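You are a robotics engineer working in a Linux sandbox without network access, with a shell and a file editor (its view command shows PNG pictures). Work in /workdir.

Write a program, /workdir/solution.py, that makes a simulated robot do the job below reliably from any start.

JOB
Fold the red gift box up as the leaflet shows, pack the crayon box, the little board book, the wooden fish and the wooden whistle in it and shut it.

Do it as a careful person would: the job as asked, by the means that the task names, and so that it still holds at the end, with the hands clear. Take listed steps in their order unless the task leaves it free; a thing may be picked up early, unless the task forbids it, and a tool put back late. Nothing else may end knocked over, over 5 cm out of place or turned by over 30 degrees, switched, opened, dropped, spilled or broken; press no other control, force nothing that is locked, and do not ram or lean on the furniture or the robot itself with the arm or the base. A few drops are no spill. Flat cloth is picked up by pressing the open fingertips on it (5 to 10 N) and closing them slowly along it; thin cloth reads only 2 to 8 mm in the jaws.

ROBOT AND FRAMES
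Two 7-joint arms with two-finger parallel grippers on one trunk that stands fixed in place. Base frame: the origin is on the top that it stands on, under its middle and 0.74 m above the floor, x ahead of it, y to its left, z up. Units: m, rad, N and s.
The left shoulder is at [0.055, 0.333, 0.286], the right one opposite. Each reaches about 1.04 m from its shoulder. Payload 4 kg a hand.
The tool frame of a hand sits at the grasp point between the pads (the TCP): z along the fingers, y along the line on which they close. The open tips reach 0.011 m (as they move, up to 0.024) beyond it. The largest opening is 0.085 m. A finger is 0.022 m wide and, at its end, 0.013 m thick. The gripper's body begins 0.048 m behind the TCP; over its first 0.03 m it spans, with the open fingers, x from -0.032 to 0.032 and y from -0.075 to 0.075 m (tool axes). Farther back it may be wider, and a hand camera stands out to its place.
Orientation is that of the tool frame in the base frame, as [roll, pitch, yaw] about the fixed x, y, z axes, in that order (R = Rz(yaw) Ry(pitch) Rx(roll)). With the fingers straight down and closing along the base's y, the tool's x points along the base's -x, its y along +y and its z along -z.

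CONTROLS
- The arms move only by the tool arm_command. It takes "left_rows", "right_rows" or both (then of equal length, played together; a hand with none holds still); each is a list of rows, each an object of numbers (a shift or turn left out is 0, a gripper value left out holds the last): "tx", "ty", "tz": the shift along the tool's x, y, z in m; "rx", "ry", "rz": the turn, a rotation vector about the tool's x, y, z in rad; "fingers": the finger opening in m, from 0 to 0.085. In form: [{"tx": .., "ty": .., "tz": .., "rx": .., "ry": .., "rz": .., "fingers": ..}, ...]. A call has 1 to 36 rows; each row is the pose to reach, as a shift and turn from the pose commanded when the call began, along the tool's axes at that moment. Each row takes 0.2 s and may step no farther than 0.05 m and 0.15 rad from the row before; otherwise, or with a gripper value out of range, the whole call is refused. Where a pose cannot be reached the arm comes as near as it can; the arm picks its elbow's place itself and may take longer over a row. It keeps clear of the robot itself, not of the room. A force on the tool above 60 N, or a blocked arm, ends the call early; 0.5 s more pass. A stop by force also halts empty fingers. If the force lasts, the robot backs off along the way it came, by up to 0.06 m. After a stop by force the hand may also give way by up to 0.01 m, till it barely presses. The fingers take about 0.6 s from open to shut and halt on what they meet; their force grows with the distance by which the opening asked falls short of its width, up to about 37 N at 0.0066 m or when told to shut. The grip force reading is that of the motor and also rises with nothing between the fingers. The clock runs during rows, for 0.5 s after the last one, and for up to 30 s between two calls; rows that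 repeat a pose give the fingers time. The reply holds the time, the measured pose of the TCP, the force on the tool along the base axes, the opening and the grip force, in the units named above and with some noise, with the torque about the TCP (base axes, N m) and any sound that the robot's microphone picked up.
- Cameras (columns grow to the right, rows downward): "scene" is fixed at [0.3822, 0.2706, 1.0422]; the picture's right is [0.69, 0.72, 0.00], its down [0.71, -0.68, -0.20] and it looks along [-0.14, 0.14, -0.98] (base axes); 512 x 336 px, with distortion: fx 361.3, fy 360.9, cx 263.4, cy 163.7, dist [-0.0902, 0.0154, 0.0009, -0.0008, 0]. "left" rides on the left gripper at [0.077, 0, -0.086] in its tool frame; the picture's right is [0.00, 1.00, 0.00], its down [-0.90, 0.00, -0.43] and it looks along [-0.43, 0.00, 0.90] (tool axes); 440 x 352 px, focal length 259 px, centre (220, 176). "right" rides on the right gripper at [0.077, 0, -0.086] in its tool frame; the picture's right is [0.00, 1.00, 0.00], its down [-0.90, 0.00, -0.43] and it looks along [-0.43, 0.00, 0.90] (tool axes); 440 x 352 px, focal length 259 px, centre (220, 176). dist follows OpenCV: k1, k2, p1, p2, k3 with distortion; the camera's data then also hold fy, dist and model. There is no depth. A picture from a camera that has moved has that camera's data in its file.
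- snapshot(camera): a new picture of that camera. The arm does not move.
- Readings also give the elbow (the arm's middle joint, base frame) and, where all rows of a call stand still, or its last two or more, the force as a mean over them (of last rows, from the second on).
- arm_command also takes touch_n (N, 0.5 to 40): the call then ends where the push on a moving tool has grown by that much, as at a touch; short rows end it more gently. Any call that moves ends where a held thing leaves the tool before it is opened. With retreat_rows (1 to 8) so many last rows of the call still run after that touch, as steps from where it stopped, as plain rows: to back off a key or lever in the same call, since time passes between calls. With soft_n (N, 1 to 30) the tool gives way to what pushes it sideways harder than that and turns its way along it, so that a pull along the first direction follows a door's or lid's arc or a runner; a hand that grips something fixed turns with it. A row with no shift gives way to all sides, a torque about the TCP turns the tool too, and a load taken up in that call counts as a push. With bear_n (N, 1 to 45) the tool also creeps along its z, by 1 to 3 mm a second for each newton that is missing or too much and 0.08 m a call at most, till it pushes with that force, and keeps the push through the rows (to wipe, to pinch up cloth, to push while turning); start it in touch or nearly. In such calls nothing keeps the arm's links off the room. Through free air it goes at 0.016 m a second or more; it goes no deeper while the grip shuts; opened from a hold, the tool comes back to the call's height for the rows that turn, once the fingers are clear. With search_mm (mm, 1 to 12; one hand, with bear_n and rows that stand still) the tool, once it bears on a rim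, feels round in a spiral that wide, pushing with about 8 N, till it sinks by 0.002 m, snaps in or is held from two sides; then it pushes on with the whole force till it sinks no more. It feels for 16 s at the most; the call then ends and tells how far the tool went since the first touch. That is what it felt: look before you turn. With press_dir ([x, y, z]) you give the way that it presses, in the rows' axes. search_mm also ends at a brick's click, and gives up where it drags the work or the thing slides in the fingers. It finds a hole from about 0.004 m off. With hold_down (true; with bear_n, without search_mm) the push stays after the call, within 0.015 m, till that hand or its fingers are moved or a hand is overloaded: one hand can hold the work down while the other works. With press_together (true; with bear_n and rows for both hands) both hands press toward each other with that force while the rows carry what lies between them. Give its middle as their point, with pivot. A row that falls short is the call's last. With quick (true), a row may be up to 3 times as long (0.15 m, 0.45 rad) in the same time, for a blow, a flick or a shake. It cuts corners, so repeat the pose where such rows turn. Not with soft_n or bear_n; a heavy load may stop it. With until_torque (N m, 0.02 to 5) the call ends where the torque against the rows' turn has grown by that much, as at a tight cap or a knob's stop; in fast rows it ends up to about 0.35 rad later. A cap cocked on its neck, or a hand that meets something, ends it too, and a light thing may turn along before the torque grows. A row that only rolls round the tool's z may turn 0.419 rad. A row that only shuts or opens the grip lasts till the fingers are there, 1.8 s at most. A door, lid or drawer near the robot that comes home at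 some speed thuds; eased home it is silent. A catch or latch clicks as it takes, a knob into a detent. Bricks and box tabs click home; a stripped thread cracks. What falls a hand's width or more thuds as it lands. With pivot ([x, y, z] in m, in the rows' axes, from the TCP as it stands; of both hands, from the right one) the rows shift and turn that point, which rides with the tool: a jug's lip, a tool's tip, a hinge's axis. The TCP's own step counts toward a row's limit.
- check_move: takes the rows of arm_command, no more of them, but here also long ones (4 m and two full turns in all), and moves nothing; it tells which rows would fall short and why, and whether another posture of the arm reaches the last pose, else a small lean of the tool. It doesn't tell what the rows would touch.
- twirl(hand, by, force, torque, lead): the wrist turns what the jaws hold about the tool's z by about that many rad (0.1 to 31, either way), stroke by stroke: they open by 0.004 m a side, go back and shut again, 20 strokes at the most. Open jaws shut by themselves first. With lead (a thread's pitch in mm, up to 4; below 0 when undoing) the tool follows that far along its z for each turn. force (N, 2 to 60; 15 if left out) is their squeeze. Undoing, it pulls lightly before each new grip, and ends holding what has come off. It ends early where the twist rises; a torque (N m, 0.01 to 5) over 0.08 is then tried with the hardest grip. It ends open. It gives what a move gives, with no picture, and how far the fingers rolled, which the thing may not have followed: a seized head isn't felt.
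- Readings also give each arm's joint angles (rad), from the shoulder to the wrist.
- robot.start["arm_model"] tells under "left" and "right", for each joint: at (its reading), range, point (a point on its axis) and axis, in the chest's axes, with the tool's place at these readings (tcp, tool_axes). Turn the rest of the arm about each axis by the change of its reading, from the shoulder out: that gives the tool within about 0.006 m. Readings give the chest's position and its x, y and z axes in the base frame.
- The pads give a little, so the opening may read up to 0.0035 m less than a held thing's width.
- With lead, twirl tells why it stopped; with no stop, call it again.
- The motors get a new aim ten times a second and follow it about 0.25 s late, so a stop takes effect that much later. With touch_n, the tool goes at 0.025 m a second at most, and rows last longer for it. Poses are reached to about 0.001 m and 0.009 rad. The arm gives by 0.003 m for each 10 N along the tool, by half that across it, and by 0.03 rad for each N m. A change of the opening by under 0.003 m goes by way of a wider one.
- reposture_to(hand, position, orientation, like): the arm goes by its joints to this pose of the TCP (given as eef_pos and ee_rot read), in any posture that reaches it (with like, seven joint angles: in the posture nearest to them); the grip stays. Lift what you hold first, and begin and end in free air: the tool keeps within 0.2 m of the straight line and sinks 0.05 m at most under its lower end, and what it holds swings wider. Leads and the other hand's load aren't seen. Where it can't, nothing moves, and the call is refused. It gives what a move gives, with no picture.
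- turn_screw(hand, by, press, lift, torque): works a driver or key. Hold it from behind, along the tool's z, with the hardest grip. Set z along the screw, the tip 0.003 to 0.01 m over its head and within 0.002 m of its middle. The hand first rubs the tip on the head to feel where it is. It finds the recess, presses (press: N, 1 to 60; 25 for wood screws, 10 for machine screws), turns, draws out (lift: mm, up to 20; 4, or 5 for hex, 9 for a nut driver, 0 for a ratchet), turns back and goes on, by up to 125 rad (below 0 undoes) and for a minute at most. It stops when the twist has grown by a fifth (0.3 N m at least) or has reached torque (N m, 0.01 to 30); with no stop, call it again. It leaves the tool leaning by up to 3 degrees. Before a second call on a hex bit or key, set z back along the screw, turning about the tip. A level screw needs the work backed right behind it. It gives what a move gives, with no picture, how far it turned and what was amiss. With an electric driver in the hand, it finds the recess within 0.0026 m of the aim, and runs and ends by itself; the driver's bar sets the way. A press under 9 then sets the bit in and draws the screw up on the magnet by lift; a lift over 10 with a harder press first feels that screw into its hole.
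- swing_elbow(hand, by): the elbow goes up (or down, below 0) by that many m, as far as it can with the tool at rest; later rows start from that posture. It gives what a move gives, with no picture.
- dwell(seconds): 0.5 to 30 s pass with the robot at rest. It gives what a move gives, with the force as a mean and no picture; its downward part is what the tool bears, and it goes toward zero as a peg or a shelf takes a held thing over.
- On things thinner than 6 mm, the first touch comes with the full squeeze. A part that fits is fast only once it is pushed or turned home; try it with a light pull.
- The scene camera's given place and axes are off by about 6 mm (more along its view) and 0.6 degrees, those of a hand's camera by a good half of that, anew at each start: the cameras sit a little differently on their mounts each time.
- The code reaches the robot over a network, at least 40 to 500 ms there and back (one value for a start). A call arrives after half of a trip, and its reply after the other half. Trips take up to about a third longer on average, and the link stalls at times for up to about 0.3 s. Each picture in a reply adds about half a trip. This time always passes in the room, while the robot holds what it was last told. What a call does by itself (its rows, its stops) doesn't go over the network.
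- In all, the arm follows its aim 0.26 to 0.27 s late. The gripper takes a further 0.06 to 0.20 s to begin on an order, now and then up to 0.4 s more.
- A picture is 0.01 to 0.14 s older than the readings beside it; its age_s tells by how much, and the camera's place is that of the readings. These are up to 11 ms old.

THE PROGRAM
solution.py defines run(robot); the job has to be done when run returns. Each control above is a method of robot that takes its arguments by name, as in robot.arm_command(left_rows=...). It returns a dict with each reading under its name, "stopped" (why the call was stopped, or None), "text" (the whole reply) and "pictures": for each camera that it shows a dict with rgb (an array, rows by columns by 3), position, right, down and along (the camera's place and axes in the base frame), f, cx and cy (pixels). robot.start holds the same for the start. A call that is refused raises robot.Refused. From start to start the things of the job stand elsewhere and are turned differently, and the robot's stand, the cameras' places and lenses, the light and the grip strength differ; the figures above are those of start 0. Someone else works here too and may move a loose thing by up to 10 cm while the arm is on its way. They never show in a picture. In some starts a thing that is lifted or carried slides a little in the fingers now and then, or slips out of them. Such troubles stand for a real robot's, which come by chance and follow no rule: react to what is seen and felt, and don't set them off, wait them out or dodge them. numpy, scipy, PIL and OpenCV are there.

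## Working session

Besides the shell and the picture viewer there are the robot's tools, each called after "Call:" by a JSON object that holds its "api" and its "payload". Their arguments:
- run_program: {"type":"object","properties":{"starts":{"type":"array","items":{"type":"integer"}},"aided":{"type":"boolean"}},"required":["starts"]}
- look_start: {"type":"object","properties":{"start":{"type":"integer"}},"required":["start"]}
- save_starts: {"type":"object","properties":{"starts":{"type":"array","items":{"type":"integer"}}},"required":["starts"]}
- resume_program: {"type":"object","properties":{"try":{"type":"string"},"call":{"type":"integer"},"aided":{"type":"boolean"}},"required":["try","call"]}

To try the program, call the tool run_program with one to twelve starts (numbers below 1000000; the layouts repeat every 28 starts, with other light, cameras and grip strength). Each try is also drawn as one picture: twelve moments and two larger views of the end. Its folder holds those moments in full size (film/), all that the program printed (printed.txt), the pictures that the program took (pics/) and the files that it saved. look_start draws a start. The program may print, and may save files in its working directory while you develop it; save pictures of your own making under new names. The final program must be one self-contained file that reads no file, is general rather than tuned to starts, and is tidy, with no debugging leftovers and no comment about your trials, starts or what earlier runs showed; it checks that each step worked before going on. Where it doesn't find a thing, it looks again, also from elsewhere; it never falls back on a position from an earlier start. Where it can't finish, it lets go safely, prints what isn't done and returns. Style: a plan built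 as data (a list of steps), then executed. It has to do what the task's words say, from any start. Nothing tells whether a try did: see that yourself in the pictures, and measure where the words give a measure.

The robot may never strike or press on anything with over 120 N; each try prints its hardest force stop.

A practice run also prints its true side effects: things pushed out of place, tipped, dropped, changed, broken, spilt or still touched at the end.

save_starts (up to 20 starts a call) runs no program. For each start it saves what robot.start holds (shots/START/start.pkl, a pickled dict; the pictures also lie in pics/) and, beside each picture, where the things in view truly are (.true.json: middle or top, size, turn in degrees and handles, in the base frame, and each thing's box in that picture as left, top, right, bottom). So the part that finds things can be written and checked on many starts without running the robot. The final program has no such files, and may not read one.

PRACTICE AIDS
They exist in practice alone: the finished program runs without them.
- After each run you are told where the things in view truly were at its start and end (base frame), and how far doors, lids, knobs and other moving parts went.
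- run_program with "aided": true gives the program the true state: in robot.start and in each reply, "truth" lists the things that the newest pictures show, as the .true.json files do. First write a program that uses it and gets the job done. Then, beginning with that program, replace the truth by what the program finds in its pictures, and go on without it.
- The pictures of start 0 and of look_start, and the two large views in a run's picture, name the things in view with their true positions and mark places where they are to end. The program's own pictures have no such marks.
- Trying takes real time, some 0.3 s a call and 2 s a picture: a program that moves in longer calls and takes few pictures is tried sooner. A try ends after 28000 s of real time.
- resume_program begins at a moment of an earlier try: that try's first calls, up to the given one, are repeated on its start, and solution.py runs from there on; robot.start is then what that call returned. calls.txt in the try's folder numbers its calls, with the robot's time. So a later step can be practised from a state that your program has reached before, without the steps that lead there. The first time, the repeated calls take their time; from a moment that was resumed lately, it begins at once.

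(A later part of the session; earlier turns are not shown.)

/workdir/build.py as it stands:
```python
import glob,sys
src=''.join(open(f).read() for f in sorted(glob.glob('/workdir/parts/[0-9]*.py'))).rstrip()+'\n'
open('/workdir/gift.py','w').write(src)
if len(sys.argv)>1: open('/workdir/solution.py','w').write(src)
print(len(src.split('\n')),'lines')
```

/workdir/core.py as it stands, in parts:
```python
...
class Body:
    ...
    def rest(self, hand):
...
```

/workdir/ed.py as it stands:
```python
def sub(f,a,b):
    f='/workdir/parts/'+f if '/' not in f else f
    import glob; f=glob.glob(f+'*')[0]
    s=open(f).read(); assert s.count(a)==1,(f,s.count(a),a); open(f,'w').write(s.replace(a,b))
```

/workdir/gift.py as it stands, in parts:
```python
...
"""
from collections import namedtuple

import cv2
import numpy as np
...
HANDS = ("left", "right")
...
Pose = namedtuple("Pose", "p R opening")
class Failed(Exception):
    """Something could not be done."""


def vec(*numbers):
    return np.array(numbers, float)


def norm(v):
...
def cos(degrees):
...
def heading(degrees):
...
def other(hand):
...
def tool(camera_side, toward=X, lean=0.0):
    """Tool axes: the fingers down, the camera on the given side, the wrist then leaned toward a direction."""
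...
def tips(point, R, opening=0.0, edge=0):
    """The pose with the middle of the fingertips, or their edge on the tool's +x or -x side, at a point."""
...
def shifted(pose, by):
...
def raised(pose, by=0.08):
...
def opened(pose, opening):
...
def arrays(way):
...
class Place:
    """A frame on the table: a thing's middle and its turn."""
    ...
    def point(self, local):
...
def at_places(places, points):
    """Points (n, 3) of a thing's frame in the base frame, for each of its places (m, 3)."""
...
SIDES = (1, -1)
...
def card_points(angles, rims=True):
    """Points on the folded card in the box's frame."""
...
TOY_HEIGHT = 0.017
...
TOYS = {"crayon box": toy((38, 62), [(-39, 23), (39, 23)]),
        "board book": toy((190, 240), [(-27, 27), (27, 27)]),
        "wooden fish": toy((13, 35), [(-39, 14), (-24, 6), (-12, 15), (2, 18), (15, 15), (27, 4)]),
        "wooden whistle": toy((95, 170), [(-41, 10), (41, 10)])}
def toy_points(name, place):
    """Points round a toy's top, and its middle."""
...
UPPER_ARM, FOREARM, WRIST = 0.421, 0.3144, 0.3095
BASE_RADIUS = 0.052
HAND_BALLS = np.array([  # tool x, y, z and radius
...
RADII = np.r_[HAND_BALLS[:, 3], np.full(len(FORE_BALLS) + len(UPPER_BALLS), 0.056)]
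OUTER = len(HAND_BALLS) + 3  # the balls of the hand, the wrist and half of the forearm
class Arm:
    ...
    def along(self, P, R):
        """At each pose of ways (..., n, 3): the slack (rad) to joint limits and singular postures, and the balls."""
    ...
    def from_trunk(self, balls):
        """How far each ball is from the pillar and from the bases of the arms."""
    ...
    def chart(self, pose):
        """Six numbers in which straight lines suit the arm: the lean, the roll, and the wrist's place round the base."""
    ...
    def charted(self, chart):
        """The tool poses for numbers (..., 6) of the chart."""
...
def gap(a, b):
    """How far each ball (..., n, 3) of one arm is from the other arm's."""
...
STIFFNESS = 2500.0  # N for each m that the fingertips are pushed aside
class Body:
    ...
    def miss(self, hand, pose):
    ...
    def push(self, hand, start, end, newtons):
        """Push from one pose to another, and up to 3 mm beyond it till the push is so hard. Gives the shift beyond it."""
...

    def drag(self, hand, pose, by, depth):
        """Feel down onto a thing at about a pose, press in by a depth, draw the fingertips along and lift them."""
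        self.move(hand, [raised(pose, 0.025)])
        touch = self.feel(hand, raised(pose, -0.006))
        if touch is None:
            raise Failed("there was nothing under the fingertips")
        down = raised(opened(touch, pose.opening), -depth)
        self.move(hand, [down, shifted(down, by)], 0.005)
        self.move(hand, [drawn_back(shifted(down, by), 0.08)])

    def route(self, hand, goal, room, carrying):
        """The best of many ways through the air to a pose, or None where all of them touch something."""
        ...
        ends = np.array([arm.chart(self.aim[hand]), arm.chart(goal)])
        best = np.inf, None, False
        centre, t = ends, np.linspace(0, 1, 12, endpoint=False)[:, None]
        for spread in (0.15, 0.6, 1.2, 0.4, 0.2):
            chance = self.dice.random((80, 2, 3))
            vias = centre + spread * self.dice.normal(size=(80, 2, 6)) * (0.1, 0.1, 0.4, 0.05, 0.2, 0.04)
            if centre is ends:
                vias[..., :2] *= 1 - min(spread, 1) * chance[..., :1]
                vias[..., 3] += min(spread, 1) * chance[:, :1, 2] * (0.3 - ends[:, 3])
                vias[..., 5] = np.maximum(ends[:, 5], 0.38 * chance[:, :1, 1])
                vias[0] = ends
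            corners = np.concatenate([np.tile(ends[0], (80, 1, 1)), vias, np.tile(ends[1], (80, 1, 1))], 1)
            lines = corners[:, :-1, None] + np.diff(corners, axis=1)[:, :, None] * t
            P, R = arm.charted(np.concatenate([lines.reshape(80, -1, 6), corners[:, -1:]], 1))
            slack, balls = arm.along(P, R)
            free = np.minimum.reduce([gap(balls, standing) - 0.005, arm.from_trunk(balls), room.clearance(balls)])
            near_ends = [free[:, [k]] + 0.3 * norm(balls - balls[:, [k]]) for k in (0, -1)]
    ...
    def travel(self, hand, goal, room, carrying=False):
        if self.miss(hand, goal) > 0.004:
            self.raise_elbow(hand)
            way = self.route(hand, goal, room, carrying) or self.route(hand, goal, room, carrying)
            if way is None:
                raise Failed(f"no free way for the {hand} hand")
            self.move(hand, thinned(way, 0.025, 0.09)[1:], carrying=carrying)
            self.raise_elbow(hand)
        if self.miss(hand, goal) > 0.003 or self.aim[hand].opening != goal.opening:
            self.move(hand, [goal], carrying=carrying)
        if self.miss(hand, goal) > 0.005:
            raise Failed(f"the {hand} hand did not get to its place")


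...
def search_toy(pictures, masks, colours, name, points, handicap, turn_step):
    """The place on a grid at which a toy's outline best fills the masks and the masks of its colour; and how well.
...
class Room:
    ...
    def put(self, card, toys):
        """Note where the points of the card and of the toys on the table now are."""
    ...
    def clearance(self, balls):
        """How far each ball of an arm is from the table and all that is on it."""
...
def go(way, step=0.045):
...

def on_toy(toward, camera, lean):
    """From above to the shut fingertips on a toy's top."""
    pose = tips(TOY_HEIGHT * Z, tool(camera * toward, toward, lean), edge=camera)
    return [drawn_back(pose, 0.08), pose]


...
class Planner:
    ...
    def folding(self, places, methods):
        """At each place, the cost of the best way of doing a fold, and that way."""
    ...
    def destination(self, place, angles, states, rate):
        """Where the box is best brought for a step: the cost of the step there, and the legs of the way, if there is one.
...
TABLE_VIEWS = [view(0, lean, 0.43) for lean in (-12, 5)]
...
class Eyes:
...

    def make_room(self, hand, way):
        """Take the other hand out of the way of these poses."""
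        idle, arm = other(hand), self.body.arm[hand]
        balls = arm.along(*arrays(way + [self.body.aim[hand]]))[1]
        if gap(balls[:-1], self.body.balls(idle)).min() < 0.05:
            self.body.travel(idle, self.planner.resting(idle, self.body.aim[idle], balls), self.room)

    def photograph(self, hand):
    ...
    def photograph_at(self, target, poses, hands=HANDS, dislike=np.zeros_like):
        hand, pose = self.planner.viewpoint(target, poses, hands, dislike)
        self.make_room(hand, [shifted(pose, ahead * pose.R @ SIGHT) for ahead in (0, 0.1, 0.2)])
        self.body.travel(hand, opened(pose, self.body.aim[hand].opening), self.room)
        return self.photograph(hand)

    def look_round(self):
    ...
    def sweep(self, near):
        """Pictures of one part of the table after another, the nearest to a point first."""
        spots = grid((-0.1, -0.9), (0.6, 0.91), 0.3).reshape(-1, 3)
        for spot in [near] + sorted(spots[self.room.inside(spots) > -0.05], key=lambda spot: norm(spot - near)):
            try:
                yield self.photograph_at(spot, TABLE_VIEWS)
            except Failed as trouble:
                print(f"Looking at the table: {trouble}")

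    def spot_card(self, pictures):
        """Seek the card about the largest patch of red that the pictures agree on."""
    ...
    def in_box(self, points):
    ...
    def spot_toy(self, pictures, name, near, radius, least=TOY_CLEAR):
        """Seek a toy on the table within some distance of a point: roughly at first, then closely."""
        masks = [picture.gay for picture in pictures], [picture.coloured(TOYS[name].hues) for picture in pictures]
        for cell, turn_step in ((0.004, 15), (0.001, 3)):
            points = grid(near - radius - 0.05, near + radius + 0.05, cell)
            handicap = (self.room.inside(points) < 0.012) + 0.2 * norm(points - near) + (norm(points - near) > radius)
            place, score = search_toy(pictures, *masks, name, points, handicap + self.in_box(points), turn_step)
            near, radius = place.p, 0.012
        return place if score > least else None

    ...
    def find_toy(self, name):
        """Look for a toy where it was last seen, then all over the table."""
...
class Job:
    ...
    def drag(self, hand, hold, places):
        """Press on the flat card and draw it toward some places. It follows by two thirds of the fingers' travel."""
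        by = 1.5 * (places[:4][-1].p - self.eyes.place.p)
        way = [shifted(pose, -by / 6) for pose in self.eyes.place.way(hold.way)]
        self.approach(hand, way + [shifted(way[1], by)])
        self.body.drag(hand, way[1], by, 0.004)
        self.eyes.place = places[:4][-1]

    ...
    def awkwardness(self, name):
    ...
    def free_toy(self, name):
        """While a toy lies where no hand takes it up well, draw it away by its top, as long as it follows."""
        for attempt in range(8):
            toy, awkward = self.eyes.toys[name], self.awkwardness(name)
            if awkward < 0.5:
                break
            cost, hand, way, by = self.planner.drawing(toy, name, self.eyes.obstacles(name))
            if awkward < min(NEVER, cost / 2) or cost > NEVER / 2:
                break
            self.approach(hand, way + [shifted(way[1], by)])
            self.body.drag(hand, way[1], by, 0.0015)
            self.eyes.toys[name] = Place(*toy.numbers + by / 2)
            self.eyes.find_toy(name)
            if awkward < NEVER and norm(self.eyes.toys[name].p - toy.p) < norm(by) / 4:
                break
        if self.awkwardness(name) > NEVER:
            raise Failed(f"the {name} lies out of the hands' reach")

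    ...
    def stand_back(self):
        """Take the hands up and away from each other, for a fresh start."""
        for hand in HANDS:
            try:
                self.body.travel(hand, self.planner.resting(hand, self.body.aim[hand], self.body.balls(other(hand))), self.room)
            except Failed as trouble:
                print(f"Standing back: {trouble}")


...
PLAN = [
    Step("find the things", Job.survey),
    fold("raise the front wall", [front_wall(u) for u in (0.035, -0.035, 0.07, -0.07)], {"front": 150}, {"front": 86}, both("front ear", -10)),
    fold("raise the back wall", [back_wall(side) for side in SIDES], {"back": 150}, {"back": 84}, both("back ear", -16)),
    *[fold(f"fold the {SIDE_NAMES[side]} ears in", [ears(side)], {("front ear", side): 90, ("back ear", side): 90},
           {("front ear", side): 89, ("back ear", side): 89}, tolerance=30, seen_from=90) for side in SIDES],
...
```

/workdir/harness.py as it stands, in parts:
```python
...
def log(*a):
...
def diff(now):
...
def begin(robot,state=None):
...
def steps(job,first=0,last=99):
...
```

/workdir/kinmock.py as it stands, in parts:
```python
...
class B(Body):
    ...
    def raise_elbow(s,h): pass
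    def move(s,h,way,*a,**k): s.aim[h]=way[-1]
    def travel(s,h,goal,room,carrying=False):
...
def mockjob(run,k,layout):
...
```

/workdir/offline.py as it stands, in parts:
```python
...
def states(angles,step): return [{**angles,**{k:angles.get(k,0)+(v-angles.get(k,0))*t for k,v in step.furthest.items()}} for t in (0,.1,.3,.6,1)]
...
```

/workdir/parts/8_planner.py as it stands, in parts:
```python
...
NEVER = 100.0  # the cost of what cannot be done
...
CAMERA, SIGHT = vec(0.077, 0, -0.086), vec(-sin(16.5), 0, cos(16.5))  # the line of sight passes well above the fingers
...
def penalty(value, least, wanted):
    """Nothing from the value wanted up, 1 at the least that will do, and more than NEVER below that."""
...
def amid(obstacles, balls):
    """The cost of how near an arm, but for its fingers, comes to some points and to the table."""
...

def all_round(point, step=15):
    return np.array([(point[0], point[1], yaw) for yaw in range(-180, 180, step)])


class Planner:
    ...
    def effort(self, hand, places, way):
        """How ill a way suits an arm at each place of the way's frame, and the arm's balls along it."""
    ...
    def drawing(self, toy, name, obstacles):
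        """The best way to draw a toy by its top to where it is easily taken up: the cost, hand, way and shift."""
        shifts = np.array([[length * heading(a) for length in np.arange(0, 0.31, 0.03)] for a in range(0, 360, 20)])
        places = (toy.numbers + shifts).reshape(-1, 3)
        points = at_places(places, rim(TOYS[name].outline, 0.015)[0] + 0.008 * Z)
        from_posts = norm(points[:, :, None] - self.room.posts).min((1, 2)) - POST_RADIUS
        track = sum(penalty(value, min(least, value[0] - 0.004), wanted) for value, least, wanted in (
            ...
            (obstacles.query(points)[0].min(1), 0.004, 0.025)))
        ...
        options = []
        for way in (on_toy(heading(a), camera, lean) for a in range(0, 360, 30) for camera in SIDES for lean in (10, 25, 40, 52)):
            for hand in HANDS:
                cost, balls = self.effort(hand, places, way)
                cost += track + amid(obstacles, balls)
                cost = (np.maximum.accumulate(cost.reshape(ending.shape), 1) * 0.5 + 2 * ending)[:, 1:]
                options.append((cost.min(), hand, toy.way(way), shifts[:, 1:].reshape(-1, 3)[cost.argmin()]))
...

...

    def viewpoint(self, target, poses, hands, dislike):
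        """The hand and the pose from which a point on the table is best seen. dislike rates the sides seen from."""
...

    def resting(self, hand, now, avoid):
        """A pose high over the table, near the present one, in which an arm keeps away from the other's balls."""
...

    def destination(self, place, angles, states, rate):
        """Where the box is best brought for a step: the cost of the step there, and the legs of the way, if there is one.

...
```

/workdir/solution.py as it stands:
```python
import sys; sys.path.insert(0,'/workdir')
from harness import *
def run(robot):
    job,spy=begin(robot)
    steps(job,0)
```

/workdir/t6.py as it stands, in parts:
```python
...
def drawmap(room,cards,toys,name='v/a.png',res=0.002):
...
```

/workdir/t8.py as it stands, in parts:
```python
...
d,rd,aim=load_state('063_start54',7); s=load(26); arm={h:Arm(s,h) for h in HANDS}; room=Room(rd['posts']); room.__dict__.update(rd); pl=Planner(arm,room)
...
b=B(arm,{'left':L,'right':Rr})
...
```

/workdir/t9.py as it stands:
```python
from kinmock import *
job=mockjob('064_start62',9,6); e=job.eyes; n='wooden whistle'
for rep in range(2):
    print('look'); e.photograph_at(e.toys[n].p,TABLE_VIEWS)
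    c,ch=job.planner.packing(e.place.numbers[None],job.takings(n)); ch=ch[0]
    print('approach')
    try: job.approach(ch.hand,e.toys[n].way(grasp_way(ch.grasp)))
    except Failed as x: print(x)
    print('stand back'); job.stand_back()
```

```bash
cd /workdir && cat > /tmp/e2.py <<'E'
import sys; sys.path.insert(0,'/workdir')
from ed import sub
sub('1','''    """Something could not be done."""
''','''    """Something could not be done."""


class Blocked(Failed):
    """A hand could not get to a place, though it met nothing."""
''')
sub('3','BASE_RADIUS = 0.052','BASE_RADIUS = 0.06')
sub('4','(0.3 - ends[:, 3])','(0.17 - ends[:, 3])')
sub('4','raise Failed(f"no free way','raise Blocked(f"no free way')
sub('4','raise Failed(f"the {hand} hand did not get','raise Blocked(f"the {hand} hand did not get')
sub('4','''    def drag(self, hand, pose, by, depth):
        """Feel down onto a thing at about a pose, press in by a depth, draw the fingertips along and lift them."""''','''    def drag(self, hand, pose, by, newtons):
        """Feel down onto a thing at about a pose, press on it, draw the fingertips along and lift them."""''')
sub('4','''        down = raised(opened(touch, pose.opening), -depth)
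        self.move(hand, [down, shifted(down, by)], 0.005)
''','''        touch = opened(touch, pose.opening)
        down = raised(touch, -newtons / STIFFNESS)
        down = shifted(down, self.push(hand, touch, down, newtons))
        self.move(hand, [shifted(down, by)], 0.005)
''')
sub('9a','self.body.drag(hand, way[1], by, 0.004)','self.body.drag(hand, way[1], by, 10)')
sub('9a','self.body.drag(hand, way[1], by, 0.0015)','self.body.drag(hand, way[1], by, 5)')
# off-centre touch
sub('7','''def on_toy(toward, camera, lean):
    """From above to the shut fingertips on a toy's top."""
    pose = tips(TOY_HEIGHT * Z, tool(camera * toward, toward, lean), edge=camera)
''','''def on_toy(name, toward, camera, lean, outward):
    """From above to the shut fingertips on a toy's top: in its middle, or out toward the side that the wrist leans to."""
    spot = outward * np.maximum(TOYS[name].outline.max(0) - 0.012, 0) * toward
    pose = tips(spot + TOY_HEIGHT * Z, tool(camera * toward, toward, lean), edge=camera)
''')
sub('8','''        for way in (on_toy(heading(a), camera, lean) for a in range(0, 360, 30) for camera in SIDES for lean in (10, 25, 40, 52)):
            for hand in HANDS:
                cost, balls = self.effort(hand, places, way)
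                cost += track + amid(obstacles, balls)
''','''        for a, camera, lean, outward in product(range(0, 360, 30), SIDES, (10, 25, 40, 52), (0, 1)):
            way = on_toy(name, heading(a), camera, lean, outward)
            for hand in HANDS:
                cost, balls = self.effort(hand, places, way)
                cost += track + amid(obstacles, balls) + 0.3 * outward
''')
sub('1','from collections import namedtuple\n','from collections import namedtuple\nfrom itertools import product\n')
s=open('/workdir/parts/8_planner.py').read()
a=s.index('    def viewpoint'); b=s.index('    def destination')
s=s[:a]+'''    def viewpoints(self, target, poses, hands, dislike):
        """The hands and poses from which a point on the table is best seen. dislike rates the sides seen from."""
        options, places = [], all_round(target)
        for pose in poses:
            sight = at_places(places, np.linspace(0, 1, 8)[:, None] * (pose.p + pose.R @ CAMERA))
            hidden = np.maximum(0.18 - norm(sight[:, :, None, :2] - self.room.posts[:, :2]).min((1, 2)), 0) / 0.09
            for hand in hands:
                cost = self.effort(hand, places, [pose])[0] + hidden ** 2 + dislike(places[:, 2])
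                options.append((cost.min(), hand, Place(*places[cost.argmin()]).pose(pose)))
        return best_first(options)

    def rests(self, hand, now, avoid):
        """Poses high over the table, near the present one, in which an arm keeps away from the other's balls."""
        places, options = all_round(self.arm[hand].shoulder), []
        for far in (0.24, 0.32, 0.42):
            pose = Pose(vec(far, 0, 0.34), tool(X), now.opening)
            cost, balls = self.effort(hand, places, [pose])
            cost += 3 * penalty(gap(balls, avoid).min((1, 2)), -0.2, 0.08) ** 0.5 + 0.3 * norm(balls[:, 0, 0] - now.p)
            cost += 0.5 * (1 - cos(places[:, 2]))
            options += [(cost[k], hand, Place(*places[k]).pose(pose)) for k in np.argsort(cost)[:2]]
        return best_first(options)

'''+s[b:]
s=s.replace('''def all_round(''','''def best_first(options):
    """Those of some options, each led by its cost, that can be done."""
    return [option[1:] for option in sorted(options, key=lambda option: option[0]) if option[0] < NEVER]


def all_round(''')
open('/workdir/parts/8_planner.py','w').write(s)
sub('9a','''        """Take the other hand out of the way of these poses."""
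        idle, arm = other(hand), self.body.arm[hand]
        balls = arm.along(*arrays(way + [self.body.aim[hand]]))[1]
        if gap(balls[:-1], self.body.balls(idle)).min() < 0.05:
            self.body.travel(idle, self.planner.resting(idle, self.body.aim[idle], balls), self.room)
''','''        """Take the other hand out of the way of these poses, as far as it can go."""
        idle, arm = other(hand), self.body.arm[hand]
        balls = arm.along(*arrays(way + [self.body.aim[hand]]))[1]
        if gap(balls[:-1], self.body.balls(idle)).min() < 0.05:
            self.rest(idle, balls)
''')
sub('9a','''    def make_room(self, hand, way):''','''    def rest(self, hand, avoid):
        """Take a hand up and away from some balls of the other arm, if there is a way."""
        for _, pose in self.planner.rests(hand, self.body.aim[hand], avoid):
            with suppress(Blocked):
                return self.body.travel(hand, pose, self.room)

    def make_room(self, hand, way):''')
sub('1','from itertools import product\n','from contextlib import suppress\nfrom itertools import product\n')
sub('9a','''        hand, pose = self.planner.viewpoint(target, poses, hands, dislike)
        self.make_room(hand, [shifted(pose, ahead * pose.R @ SIGHT) for ahead in (0, 0.1, 0.2)])
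        self.body.travel(hand, opened(pose, self.body.aim[hand].opening), self.room)
        return self.photograph(hand)
''','''        for hand, pose in self.planner.viewpoints(target, poses, hands, dislike):
            with suppress(Blocked):
                self.make_room(hand, [shifted(pose, ahead * pose.R @ SIGHT) for ahead in (0, 0.1, 0.2)])
                self.body.travel(hand, opened(pose, self.body.aim[hand].opening), self.room)
                return self.photograph(hand)
        raise Blocked("no hand can look there")
''')
sub('9a','''            try:
                yield self.photograph_at(spot, TABLE_VIEWS)
            except Failed as trouble:
                print(f"Looking at the table: {trouble}")
''','''            with suppress(Blocked):
                yield self.photograph_at(spot, TABLE_VIEWS)
''')
sub('9a','''self.body.travel(hand, self.planner.resting(hand, self.body.aim[hand], self.body.balls(other(hand))), self.room)''','''self.eyes.rest(hand, self.body.balls(other(hand)))''')
sub('9a','''        for cell, turn_step in ((0.004, 15), (0.001, 3)):
''','''        card = cKDTree(self.place.point(card_points(self.angles, rims=False)))
        for cell, turn_step in ((0.004, 15), (0.001, 3)):
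''')
sub('9a','''            place, score = search_toy(pictures, *masks, name, points, handicap + self.in_box(points), turn_step)
''','''            handicap += self.in_box(points) | (card.query(points, distance_upper_bound=0.02)[0] < 0.014)
            place, score = search_toy(pictures, *masks, name, points, handicap, turn_step)
''')
E
python /tmp/e2.py && python build.py && sed -i 's/^job=mockjob/job=mockjob/' t9.py && python t9.py
```

```text
1905 lines
look
   travel left [-0.166  0.104  0.34 ] j0 -135 FAIL trunk 0.080(18) gap 0.367 room 0.039 1.1s
   travel left [-0.166  0.556  0.34 ] j0 135 FAIL trunk 0.080(18) gap 0.549 room 0.065 1.1s
   travel left [-0.237  0.627  0.34 ] j0 135 FAIL trunk 0.179(18) gap 0.567 room 0.061 1.2s
   travel left [-0.237  0.033  0.34 ] j0 -135 FAIL trunk 0.114(18) gap 0.350 room 0.039 1.1s
   travel right [0.183 0.135 0.321] j0 73 ok trunk 0.079(19) gap -0.035 room 0.043 0.4s
approach
   travel left [-0.237  0.627  0.34 ] j0 135 FAIL trunk 0.179(18) gap 0.147 room 0.061 1.1s
   travel left [-0.304  0.54   0.34 ] j0 150 FAIL trunk 0.179(18) gap 0.145 room 0.039 1.1s
   travel left [-0.166  0.104  0.34 ] j0 -135 FAIL trunk 0.080(18) gap 0.119 room 0.039 1.0s
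   travel left [-0.166  0.556  0.34 ] j0 135 FAIL trunk 0.080(18) gap 0.123 room 0.065 1.2s
   travel right [0.147 0.198 0.134] j0 81 ok trunk 0.025(13) gap 0.001 room 0.033 0.7s
stand back
   travel left [0.286 0.104 0.34 ] j0 -45 ok trunk 0.080(18) gap 0.041 room 0.039 0.1s
   travel right [ 0.369 -0.247  0.34 ] j0 15 ok trunk 0.080(18) gap 0.194 room 0.088 0.6s
look
   travel left [-0.166  0.104  0.34 ] j0 -135 FAIL trunk 0.080(18) gap 0.358 room 0.039 1.1s
   travel left [-0.166  0.556  0.34 ] j0 135 FAIL trunk 0.080(18) gap 0.524 room 0.065 1.0s
   travel left [-0.237  0.627  0.34 ] j0 135 FAIL trunk 0.179(18) gap 0.548 room 0.061 1.1s
   travel left [-0.237  0.033  0.34 ] j0 -135 FAIL trunk 0.114(18) gap 0.335 room 0.039 1.0s
   travel right [0.183 0.135 0.321] j0 73 ok trunk 0.079(19) gap -0.046 room 0.043 0.5s
approach
   travel left [-0.237  0.627  0.34 ] j0 135 FAIL trunk 0.179(18) gap 0.147 room 0.061 1.0s
   travel left [-0.304  0.54   0.34 ] j0 150 FAIL trunk 0.179(18) gap 0.145 room 0.039 0.9s
   travel left [-0.166  0.556  0.34 ] j0 135 FAIL trunk 0.080(18) gap 0.123 room 0.065 1.1s
   travel left [-0.166  0.104  0.34 ] j0 -135 FAIL trunk 0.080(18) gap 0.119 room 0.039 1.1s
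   travel right [0.147 0.198 0.134] j0 81 ok trunk 0.025(13) gap 0.041 room 0.033 0.6s
stand back
   travel left [0.286 0.104 0.34 ] j0 -45 ok trunk 0.080(18) gap 0.041 room 0.039 0.0s
   travel right [ 0.369 -0.247  0.34 ] j0 15 ok trunk 0.080(18) gap 0.194 room 0.088 0.5s
```

```bash
cd /workdir && cat > /tmp/e3.py <<'E'
import sys; sys.path.insert(0,'/workdir')
from ed import sub
sub('8','''        places, options = all_round(self.arm[hand].shoulder), []
        for far in (0.24, 0.32, 0.42):
            pose = Pose(vec(far, 0, 0.34), tool(X), now.opening)
            cost, balls = self.effort(hand, places, [pose])
''','''        places, options = all_round(self.arm[hand].shoulder), []
        poses = [Pose(vec(far, 0, 0.34), tool(X), now.opening) for far in (0.24, 0.32, 0.42, 0.52)]
        barriers = np.cumsum(self.effort(hand, places, poses[:1])[0] > NEVER)
        beyond = barriers != barriers[np.argmin(np.abs(places[:, 2] - np.degrees(self.arm[hand].chart(now)[4])))]
        for pose in poses:
            cost, balls = self.effort(hand, places, [pose])
''')
sub('8','''            cost += 0.5 * (1 - cos(places[:, 2]))
''','''            cost += 0.5 * (1 - cos(places[:, 2])) + 1.5 * beyond
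''')
sub('4','''        if self.miss(hand, goal) > 0.004:
            self.raise_elbow(hand)
''','''        if gap(self.arm[hand].along(*arrays([goal]))[1], self.balls(other(hand))).min() < -0.01:
            raise Blocked(f"the other arm is in the {hand} hand's way")
        if self.miss(hand, goal) > 0.004:
            self.raise_elbow(hand)
''')
E
python /tmp/e3.py && python build.py && python t9.py
```

```text
1909 lines
look
   travel left [0.357 0.033 0.34 ] j0 -45 ok trunk 0.179(18) gap 0.229 room 0.039 0.0s
   travel right [0.183 0.135 0.321] j0 73 FAIL trunk 0.079(19) gap -0.035 room 0.043 0.0s
   travel left [0.357 0.033 0.34 ] j0 -45 ok trunk 0.179(18) gap 0.229 room 0.039 0.0s
   travel right [0.17  0.198 0.329] j0 72 FAIL trunk 0.052(13) gap -0.059 room 0.065 0.0s
   travel left [0.183 0.135 0.321] j0 -58 ok trunk 0.020(18) gap 0.314 room 0.043 0.3s
approach
   travel left [ 0.27  -0.034  0.34 ] j0 -60 ok trunk 0.140(19) gap 0.168 room 0.059 0.1s
   travel right [0.147 0.198 0.134] j0 81 FAIL trunk 0.025(13) gap -0.000 room 0.033 1.0s
no free way for the right hand
stand back
   travel left [ 0.27  -0.034  0.34 ] j0 -60 ok trunk 0.140(19) gap 0.168 room 0.059 0.0s
   travel right [ 0.48 -0.33  0.34] j0 0 ok trunk 0.179(18) gap 0.186 room 0.074 0.1s
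look
   travel left [ 0.27  -0.034  0.34 ] j0 -60 ok trunk 0.140(19) gap 0.186 room 0.059 0.0s
   travel right [0.183 0.135 0.321] j0 73 FAIL trunk 0.079(19) gap -0.066 room 0.043 0.0s
   travel left [ 0.27  -0.034  0.34 ] j0 -60 ok trunk 0.140(19) gap 0.186 room 0.059 0.0s
   travel right [0.17  0.198 0.329] j0 72 FAIL trunk 0.052(13) gap -0.074 room 0.065 0.0s
   travel left [0.183 0.135 0.321] j0 -58 ok trunk 0.020(18) gap 0.317 room 0.043 0.1s
approach
   travel left [ 0.27  -0.034  0.34 ] j0 -60 ok trunk 0.140(19) gap 0.186 room 0.059 0.1s
   travel right [0.147 0.198 0.134] j0 81 FAIL trunk 0.025(13) gap -0.000 room 0.033 1.0s
no free way for the right hand
stand back
   travel left [ 0.27  -0.034  0.34 ] j0 -60 ok trunk 0.140(19) gap 0.186 room 0.059 0.0s
   travel right [ 0.48 -0.33  0.34] j0 0 ok trunk 0.179(18) gap 0.186 room 0.074 0.0s
```

```bash
cd /workdir && cat > /tmp/e3.py <<'E'
import sys; sys.path.insert(0,'/workdir')
from ed import sub
sub('8','''            cost += 3 * penalty(gap(balls, avoid).min((1, 2)), -0.2, 0.08) ** 0.5 + 0.3 * norm(balls[:, 0, 0] - now.p)
            cost += 0.5 * (1 - cos(places[:, 2])) + 1.5 * beyond
''','''            cost += np.interp(gap(balls, avoid).min((1, 2)), [-0.2, 0.0, 0.02, 0.08], [6, 3.5, 0.65, 0])
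            cost += 0.3 * norm(balls[:, 0, 0] - now.p) + 0.5 * (1 - cos(places[:, 2])) + 1.5 * beyond
''')
E
python /tmp/e3.py && python build.py && python t9.py
```

```text
1909 lines
look
   travel left [-0.166  0.104  0.34 ] j0 -135 FAIL trunk 0.080(18) gap 0.367 room 0.039 0.8s
   travel left [-0.166  0.556  0.34 ] j0 135 FAIL trunk 0.080(18) gap 0.549 room 0.065 0.7s
   travel left [-0.237  0.627  0.34 ] j0 135 FAIL trunk 0.179(18) gap 0.567 room 0.061 0.8s
   travel left [-0.308 -0.038  0.34 ] j0 -135 FAIL trunk 0.113(20) gap 0.355 room 0.047 0.7s
   travel left [-0.237  0.033  0.34 ] j0 -135 FAIL trunk 0.114(18) gap 0.350 room 0.039 0.7s
   travel left [-0.308  0.698  0.34 ] j0 135 FAIL trunk 0.278(18) gap 0.585 room 0.045 0.7s
   travel right [0.183 0.135 0.321] j0 73 FAIL trunk 0.079(19) gap -0.035 room 0.043 0.0s
   travel left [-0.237  0.627  0.34 ] j0 135 FAIL trunk 0.179(18) gap 0.567 room 0.061 0.7s
   travel left [-0.308  0.698  0.34 ] j0 135 FAIL trunk 0.278(18) gap 0.585 room 0.045 0.8s
   travel left [-0.304  0.54   0.34 ] j0 150 FAIL trunk 0.179(18) gap 0.561 room 0.039 0.7s
   travel left [-0.39  0.59  0.34] j0 150 FAIL trunk 0.278(25) gap 0.575 room 0.039 0.8s
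   travel left [-0.166  0.104  0.34 ] j0 -135 ok trunk 0.080(18) gap 0.367 room 0.039 0.4s
   travel right [0.17  0.198 0.329] j0 72 ok trunk 0.052(13) gap 0.058 room 0.065 0.1s
approach
   travel left [-0.166  0.104  0.34 ] j0 -135 ok trunk 0.080(18) gap 0.058 room 0.039 0.0s
   travel right [0.147 0.198 0.134] j0 81 ok trunk 0.025(13) gap 0.048 room 0.033 0.4s
stand back
   travel left [-0.166  0.104  0.34 ] j0 -135 ok trunk 0.080(18) gap 0.048 room 0.039 0.0s
   travel right [0.169 0.076 0.34 ] j0 75 ok trunk 0.066(18) gap 0.134 room 0.063 0.4s
look
   travel right [0.183 0.135 0.321] j0 73 ok trunk 0.079(19) gap 0.119 room 0.043 0.1s
approach
   travel left [-0.166  0.104  0.34 ] j0 -135 ok trunk 0.080(18) gap 0.119 room 0.039 0.0s
   travel right [0.147 0.198 0.134] j0 81 ok trunk 0.025(13) gap 0.048 room 0.033 0.6s
stand back
   travel left [-0.166  0.104  0.34 ] j0 -135 ok trunk 0.080(18) gap 0.048 room 0.039 0.0s
   travel right [0.169 0.076 0.34 ] j0 75 ok trunk 0.066(18) gap 0.134 room 0.063 0.5s
```

```bash
cd /workdir && cat > t10.py <<'E'
from kinmock import *
job=mockjob('064_start62',9,6); b=job.body; b.verbose=False
goal=Place(0.06,0.33,-135).pose(Pose(vec(.32,0,.34),tool(X),0.03))
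print(np.mean([b.route('left',goal,job.room,False) is not None for k in range(20)]))
st=b.aim['left']; b.aim['left']=goal
print(np.mean([b.route('left',st,job.room,False) is not None for k in range(20)]))
E
python t10.py; python - <<'E'
from ed import sub
sub('4','''            chance = self.dice.random((80, 2, 3))
            vias = centre + spread * self.dice.normal(size=(80, 2, 6)) * (0.1, 0.1, 0.4, 0.05, 0.2, 0.04)
''','''            chance = self.dice.random((80, 2, 4))
            vias = centre + spread * self.dice.normal(size=(80, 2, 6)) * (0.15, 0.15, 0.6, 0.07, 0.3, 0.06) * chance[:, :1, 3:]
''')
sub('4','min(spread, 1) * chance[:, :1, 2] * (0.17 - ends[:, 3])','np.minimum(1.3 * spread * chance[:, :1, 2], 1) * (0.19 - ends[:, 3])')
E
python build.py; python t10.py; sed -i 's/pl.resting(\(.*\)); print/pl.rests(\1)[0][1]; print/' t8.py; python t8.py | sed -n 6,9p
```

```text
0.05
0.1
1909 lines
0.05
0.0
True
True
True
True
```

```bash
cd /workdir && cat >> t10.py <<'E'
b.aim['left']=st; a=b.arm['left']; room=job.room; e=np.array([a.chart(st),a.chart(goal)]); print(e)
for rad in (0.15,0.17,0.19,0.21,0.24):
  for roll in (0,1.5,-1.5,2.5):
    v=e.copy(); v[:,3]=rad; v[:,2]=roll
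    c=np.r_[e[:1],v,e[1:]]; t=np.linspace(0,1,12,endpoint=False)[:,None]
    lines=np.r_[(c[:-1,None]+np.diff(c,axis=0)[:,None]*t).reshape(-1,6),c[-1:]]
    Pp,RR=a.charted(lines); sl,bl=a.along(Pp,RR); tr=a.from_trunk(bl)
    print(rad,roll,'slack',sl.min().round(3),sl.argmin(),'trunk',tr.min().round(3),np.unravel_index(tr.argmin(),tr.shape),'room',room.clearance(bl).min().round(3))
E
python t10.py | sed 's/np.int64//g'
```

```text
0.05
0.0
[[-0.001 -0.001  0.006  0.419 -0.783  0.341]
 [ 0.    -0.     0.     0.32  -2.356  0.34 ]]
0.15 0 slack 0.484 24 trunk -0.091 ((12), (18)) room -0.064
0.15 1.5 slack 0.484 24 trunk -0.091 ((12), (18)) room -0.064
0.15 -1.5 slack 0.484 24 trunk -0.091 ((12), (18)) room -0.064
0.15 2.5 slack 0.484 24 trunk -0.091 ((12), (18)) room -0.064
0.17 0 slack 0.511 24 trunk -0.071 ((12), (18)) room -0.043
0.17 1.5 slack 0.511 24 trunk -0.071 ((12), (18)) room -0.043
0.17 -1.5 slack 0.511 24 trunk -0.071 ((12), (18)) room -0.043
0.17 2.5 slack 0.511 24 trunk -0.071 ((12), (18)) room -0.043
0.19 0 slack 0.541 24 trunk -0.051 ((12), (18)) room -0.022
0.19 1.5 slack 0.541 24 trunk -0.051 ((12), (18)) room -0.022
0.19 -1.5 slack 0.541 24 trunk -0.051 ((12), (18)) room -0.022
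0.19 2.5 slack 0.541 24 trunk -0.051 ((12), (18)) room -0.022
0.21 0 slack 0.574 24 trunk -0.031 ((12), (18)) room -0.002
0.21 1.5 slack 0.574 24 trunk -0.031 ((12), (18)) room -0.002
0.21 -1.5 slack 0.574 24 trunk -0.031 ((12), (18)) room -0.002
0.21 2.5 slack 0.554 24 trunk -0.031 ((12), (18)) room -0.002
0.24 0 slack 0.606 0 trunk -0.024 ((19), (12)) room 0.029
0.24 1.5 slack 0.606 0 trunk -0.004 ((19), (3)) room 0.029
0.24 -1.5 slack 0.606 0 trunk -0.001 ((19), (4)) room 0.029
0.24 2.5 slack 0.554 24 trunk -0.0 ((12), (18)) room 0.029
```

```bash
cd /workdir && python - <<'E'
from ed import sub
sub('3','''        own[..., OUTER:] = np.inf
''','''        own[(np.arange(len(RADII)) >= OUTER) | (balls[..., 2] > 0.52)] = np.inf
''')
sub('4','(0.19 - ends[:, 3])','(0.21 - ends[:, 3])')
E
python build.py; python t10.py | head -2; cat > t9.py <<'E'
from kinmock import *
job=mockjob('064_start62',1,6); e=job.eyes; room=e.room; pl=e.planner; A=e.angles; P=e.place; st=PLAN[2]
rate=lambda Q: pl.folding(Q,st.methods); card=P.point(card_points(A))
import itertools
for r in (1,2,3):
  for out in itertools.combinations(e.toys,r):
    if 'board book' not in out: continue
    room.put(card,[toy_points(*t) for t in e.toys.items() if t[0] not in out])
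    c,legs=pl.destination(P,A,states(A,st),rate); print(out,round(c,2),legs and legs[-1][2][-1].numbers)
room.put(card,[]); c,legs=pl.destination(P,A,states(A,st),rate)
cards=[card]+[p.point(card_points(A)) for l in legs for p in l[2][2::3]]
drawmap(room,cards,[toy_points(*t) for t in e.toys.items()])
E
python t9.py
```

```text
1909 lines
1.0
1.0
('board book',) 100.0 None
('crayon box', 'board book') 3.17 [  0.3    -0.514 118.335]
('board book', 'wooden fish') 100.0 None
('board book', 'wooden whistle') 100.0 None
('crayon box', 'board book', 'wooden fish') 3.17 [  0.3    -0.514 118.335]
('crayon box', 'board book', 'wooden whistle') 0.62 [  0.4    -0.514 128.335]
('board book', 'wooden fish', 'wooden whistle') 1.39 [  0.35   -0.389 138.335]
```

View /workdir/v/a.png

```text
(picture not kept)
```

```bash
cd /workdir && python build.py && python t9.py >/dev/null 2>&1; cat > solution.py <<'E'
import sys; sys.path.insert(0,'/workdir')
from harness import *
def run(robot):
    job,spy=begin(robot)
    steps(job,0,0)
    for name in ('wooden whistle',):
        log('TOY',name)
        try:
            job.eyes.find_toy(name); job.free_toy(name); log('awk',job.awkwardness(name))
        except Failed as e: log('PRINT',e)
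E
```

```text
1909 lines
```

Call:
{"api": "run_program", "payload": {"starts": [74,58], "aided": true}}

```text
start 74: the program ran to its end; ended at 348 s after 110 calls; force stops 0; side effects: none; picture: runs/065_start74/film.png
truly, at the start (base frame, m): red gift box middle [0.238, -0.1, 0.002], turned 74.0 degrees; crayon box middle [0.268, 0.257, 0.009], turned 114.0 degrees; little board book middle [0.047, 0.125, 0.009], turned -1.0 degrees; wooden fish middle [0.129, 0.229, 0.009], turned 32.0 degrees; wooden whistle middle [0.165, 0.448, 0.009], turned 35.0 degrees; red gift box right front ear middle [0.355, -0.008, 0.002], turned to -0.0 degrees (shut 90.0, open 0.0); red gift box right outer wall middle [0.274, 0.023, 0.002], turned to -0.0 degrees (shut 90.0, open 0.0); red gift box right wall top middle [0.283, 0.054, 0.002], turned to 0.0 degrees (shut 90.0, open 0.0); red gift box right inner wall middle [0.292, 0.085, 0.002], turned to 0.0 degrees (shut 90.0, open 0.0); red gift box front wall middle [0.322, -0.125, 0.002], turned to 0.0 degrees (shut 90.0, open 0.0); red gift box right back ear middle [0.188, 0.041, 0.002], turned to 0.0 degrees (shut 90.0, open 0.0); red gift box back wall middle [0.152, -0.075, 0.002], turned to -0.0 degrees (shut 90.0, open 0.0); red gift box left front ear middle [0.287, -0.241, 0.002], turned to -0.0 degrees (shut 90.0, open 0.0); red gift box right lid wing middle [0.099, 0.054, 0.002], turned to 0.0 degrees (shut 90.0, open 0.0); red gift box left outer wall middle [0.201, -0.223, 0.002], turned to -0.0 degrees (shut 90.0, open 0.0); red gift box lid middle [0.069, -0.051, 0.002], turned to -0.0 degrees (shut 90.0, open 0.0)
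truly, at the end (base frame, m): red gift box middle [0.238, -0.1, 0.002], turned 74.0 degrees; crayon box middle [0.327, 0.185, 0.009], turned 117.0 degrees; red gift box inside top [0.234, -0.099, 0.003], turned 74.0 degrees; little board book middle [0.047, 0.125, 0.009], turned -1.0 degrees; wooden fish middle [0.129, 0.229, 0.009], turned 32.0 degrees; wooden whistle middle [0.202, 0.336, 0.009], turned 33.0 degrees; red gift box left front ear middle [0.287, -0.241, 0.002], turned to -0.0 degrees (shut 90.0, open 0.0); red gift box right inner wall middle [0.292, 0.085, 0.002], turned to 0.0 degrees (shut 90.0, open 0.0); red gift box right back ear middle [0.188, 0.041, 0.002], turned to 0.0 degrees (shut 90.0, open 0.0); red gift box right wall top middle [0.283, 0.054, 0.002], turned to 0.0 degrees (shut 90.0, open 0.0); red gift box front wall middle [0.322, -0.125, 0.002], turned to 0.0 degrees (shut 90.0, open 0.0); red gift box right lid wing middle [0.099, 0.054, 0.002], turned to 0.0 degrees (shut 90.0, open 0.0); red gift box right outer wall middle [0.274, 0.023, 0.002], turned to -0.0 degrees (shut 90.0, open 0.0); red gift box left outer wall middle [0.201, -0.223, 0.002], turned to -0.0 degrees (shut 90.0, open 0.0); red gift box left wall top middle [0.192, -0.254, 0.002], turned to 0.0 degrees (shut 90.0, open 0.0); red gift box left inner wall middle [0.183, -0.285, 0.002], turned to 0.0 degrees (shut 90.0, open 0.0)
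truly, parts that move: red gift box right front ear turns from 90 (shut) to 0 (open) degrees: -0 at the start, -0 to -0 on the way, -0 at the end; red gift box right outer wall turns from 90 (shut) to 0 (open) degrees: -0 at the start, -0 to -0 on the way, -0 at the end; red gift box right wall top turns from 90 (shut) to 0 (open) degrees: 0 at the start, 0 to 0 on the way, 0 at the end; red gift box right inner wall turns from 90 (shut) to 0 (open) degrees: 0 at the start, 0 to 0 on the way, 0 at the end; red gift box front wall turns from 90 (shut) to 0 (open) degrees: 0 at the start, 0 to 0 on the way, 0 at the end; red gift box right back ear turns from 90 (shut) to 0 (open) degrees: 0 at the start, 0 to 0 on the way, 0 at the end; red gift box back wall turns from 90 (shut) to 0 (open) degrees: -0 at the start, -0 to -0 on the way, -0 at the end; red gift box left front ear turns from 90 (shut) to 0 (open) degrees: -0 at the start, -0 to -0 on the way, -0 at the end

start 58: the program ran to its end; ended at 197 s after 68 calls; force stops 0; side effects: none; picture: runs/065_start58/film.png
truly, at the start (base frame, m): red gift box middle [0.289, 0.162, 0.002], turned 51.0 degrees; crayon box middle [0.345, 0.546, 0.009], turned 172.0 degrees; red gift box inside top [0.286, 0.164, 0.003], turned 51.0 degrees; little board book middle [0.13, 0.55, 0.009], turned -39.0 degrees; wooden fish middle [0.308, 0.428, 0.009], turned 75.0 degrees; wooden whistle middle [0.008, 0.68, 0.009], turned 150.0 degrees; red gift box front wall middle [0.357, 0.106, 0.002], turned to 0.0 degrees (shut 90.0, open 0.0); red gift box right front ear middle [0.433, 0.2, 0.002], turned to -0.0 degrees (shut 90.0, open 0.0); red gift box left front ear middle [0.28, 0.013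, 0.002], turned to -0.0 degrees (shut 90.0, open 0.0); red gift box right outer wall middle [0.37, 0.261, 0.002], turned to -0.0 degrees (shut 90.0, open 0.0); red gift box right wall top middle [0.39, 0.286, 0.002], turned to 0.0 degrees (shut 90.0, open 0.0); red gift box right inner wall middle [0.411, 0.311, 0.002], turned to 0.0 degrees (shut 90.0, open 0.0); red gift box left outer wall middle [0.208, 0.062, 0.002], turned to -0.0 degrees (shut 90.0, open 0.0); red gift box left wall top middle [0.187, 0.037, 0.002], turned to 0.0 degrees (shut 90.0, open 0.0); red gift box back wall middle [0.22, 0.218, 0.002], turned to -0.0 degrees (shut 90.0, open 0.0); red gift box right back ear middle [0.298, 0.311, 0.002], turned to 0.0 degrees (shut 90.0, open 0.0)
truly, at the end (base frame, m): red gift box middle [0.289, 0.162, 0.002], turned 51.0 degrees; crayon box middle [0.345, 0.546, 0.009], turned 172.0 degrees; red gift box inside top [0.286, 0.164, 0.003], turned 51.0 degrees; little board book middle [0.13, 0.55, 0.009], turned -39.0 degrees; wooden fish middle [0.308, 0.428, 0.009], turned 75.0 degrees; wooden whistle middle [0.068, 0.674, 0.009], turned 151.0 degrees; red gift box front wall middle [0.357, 0.106, 0.002], turned to 0.0 degrees (shut 90.0, open 0.0); red gift box back wall middle [0.22, 0.218, 0.002], turned to -0.0 degrees (shut 90.0, open 0.0); red gift box left outer wall middle [0.208, 0.062, 0.002], turned to -0.0 degrees (shut 90.0, open 0.0); red gift box left front ear middle [0.28, 0.013, 0.002], turned to -0.0 degrees (shut 90.0, open 0.0); red gift box left wall top middle [0.187, 0.037, 0.002], turned to 0.0 degrees (shut 90.0, open 0.0); red gift box left back ear middle [0.145, 0.123, 0.002], turned to 0.0 degrees (shut 90.0,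 open 0.0); red gift box right outer wall middle [0.37, 0.261, 0.002], turned to -0.0 degrees (shut 90.0, open 0.0); red gift box right front ear middle [0.433, 0.2, 0.002], turned to -0.0 degrees (shut 90.0, open 0.0); red gift box right back ear middle [0.298, 0.311, 0.002], turned to 0.0 degrees (shut 90.0, open 0.0); red gift box left inner wall middle [0.167, 0.012, 0.002], turned to 0.0 degrees (shut 90.0, open 0.0)
truly, parts that move: red gift box front wall turns from 90 (shut) to 0 (open) degrees: 0 at the start, 0 to 0 on the way, 0 at the end; red gift box right front ear turns from 90 (shut) to 0 (open) degrees: -0 at the start, -0 to -0 on the way, -0 at the end; red gift box left front ear turns from 90 (shut) to 0 (open) degrees: -0 at the start, -0 to -0 on the way, -0 at the end; red gift box right outer wall turns from 90 (shut) to 0 (open) degrees: -0 at the start, -0 to -0 on the way, -0 at the end; red gift box right wall top turns from 90 (shut) to 0 (open) degrees: 0 at the start, 0 to 0 on the way, 0 at the end; red gift box right inner wall turns from 90 (shut) to 0 (open) degrees: 0 at the start, 0 to 0 on the way, 0 at the end; red gift box left outer wall turns from 90 (shut) to 0 (open) degrees: -0 at the start, -0 to -0 on the way, -0 at the end; red gift box left wall top turns from 90 (shut) to 0 (open) degrees: 0 at the start, 0 to 0 on the way, 0 at the end
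```

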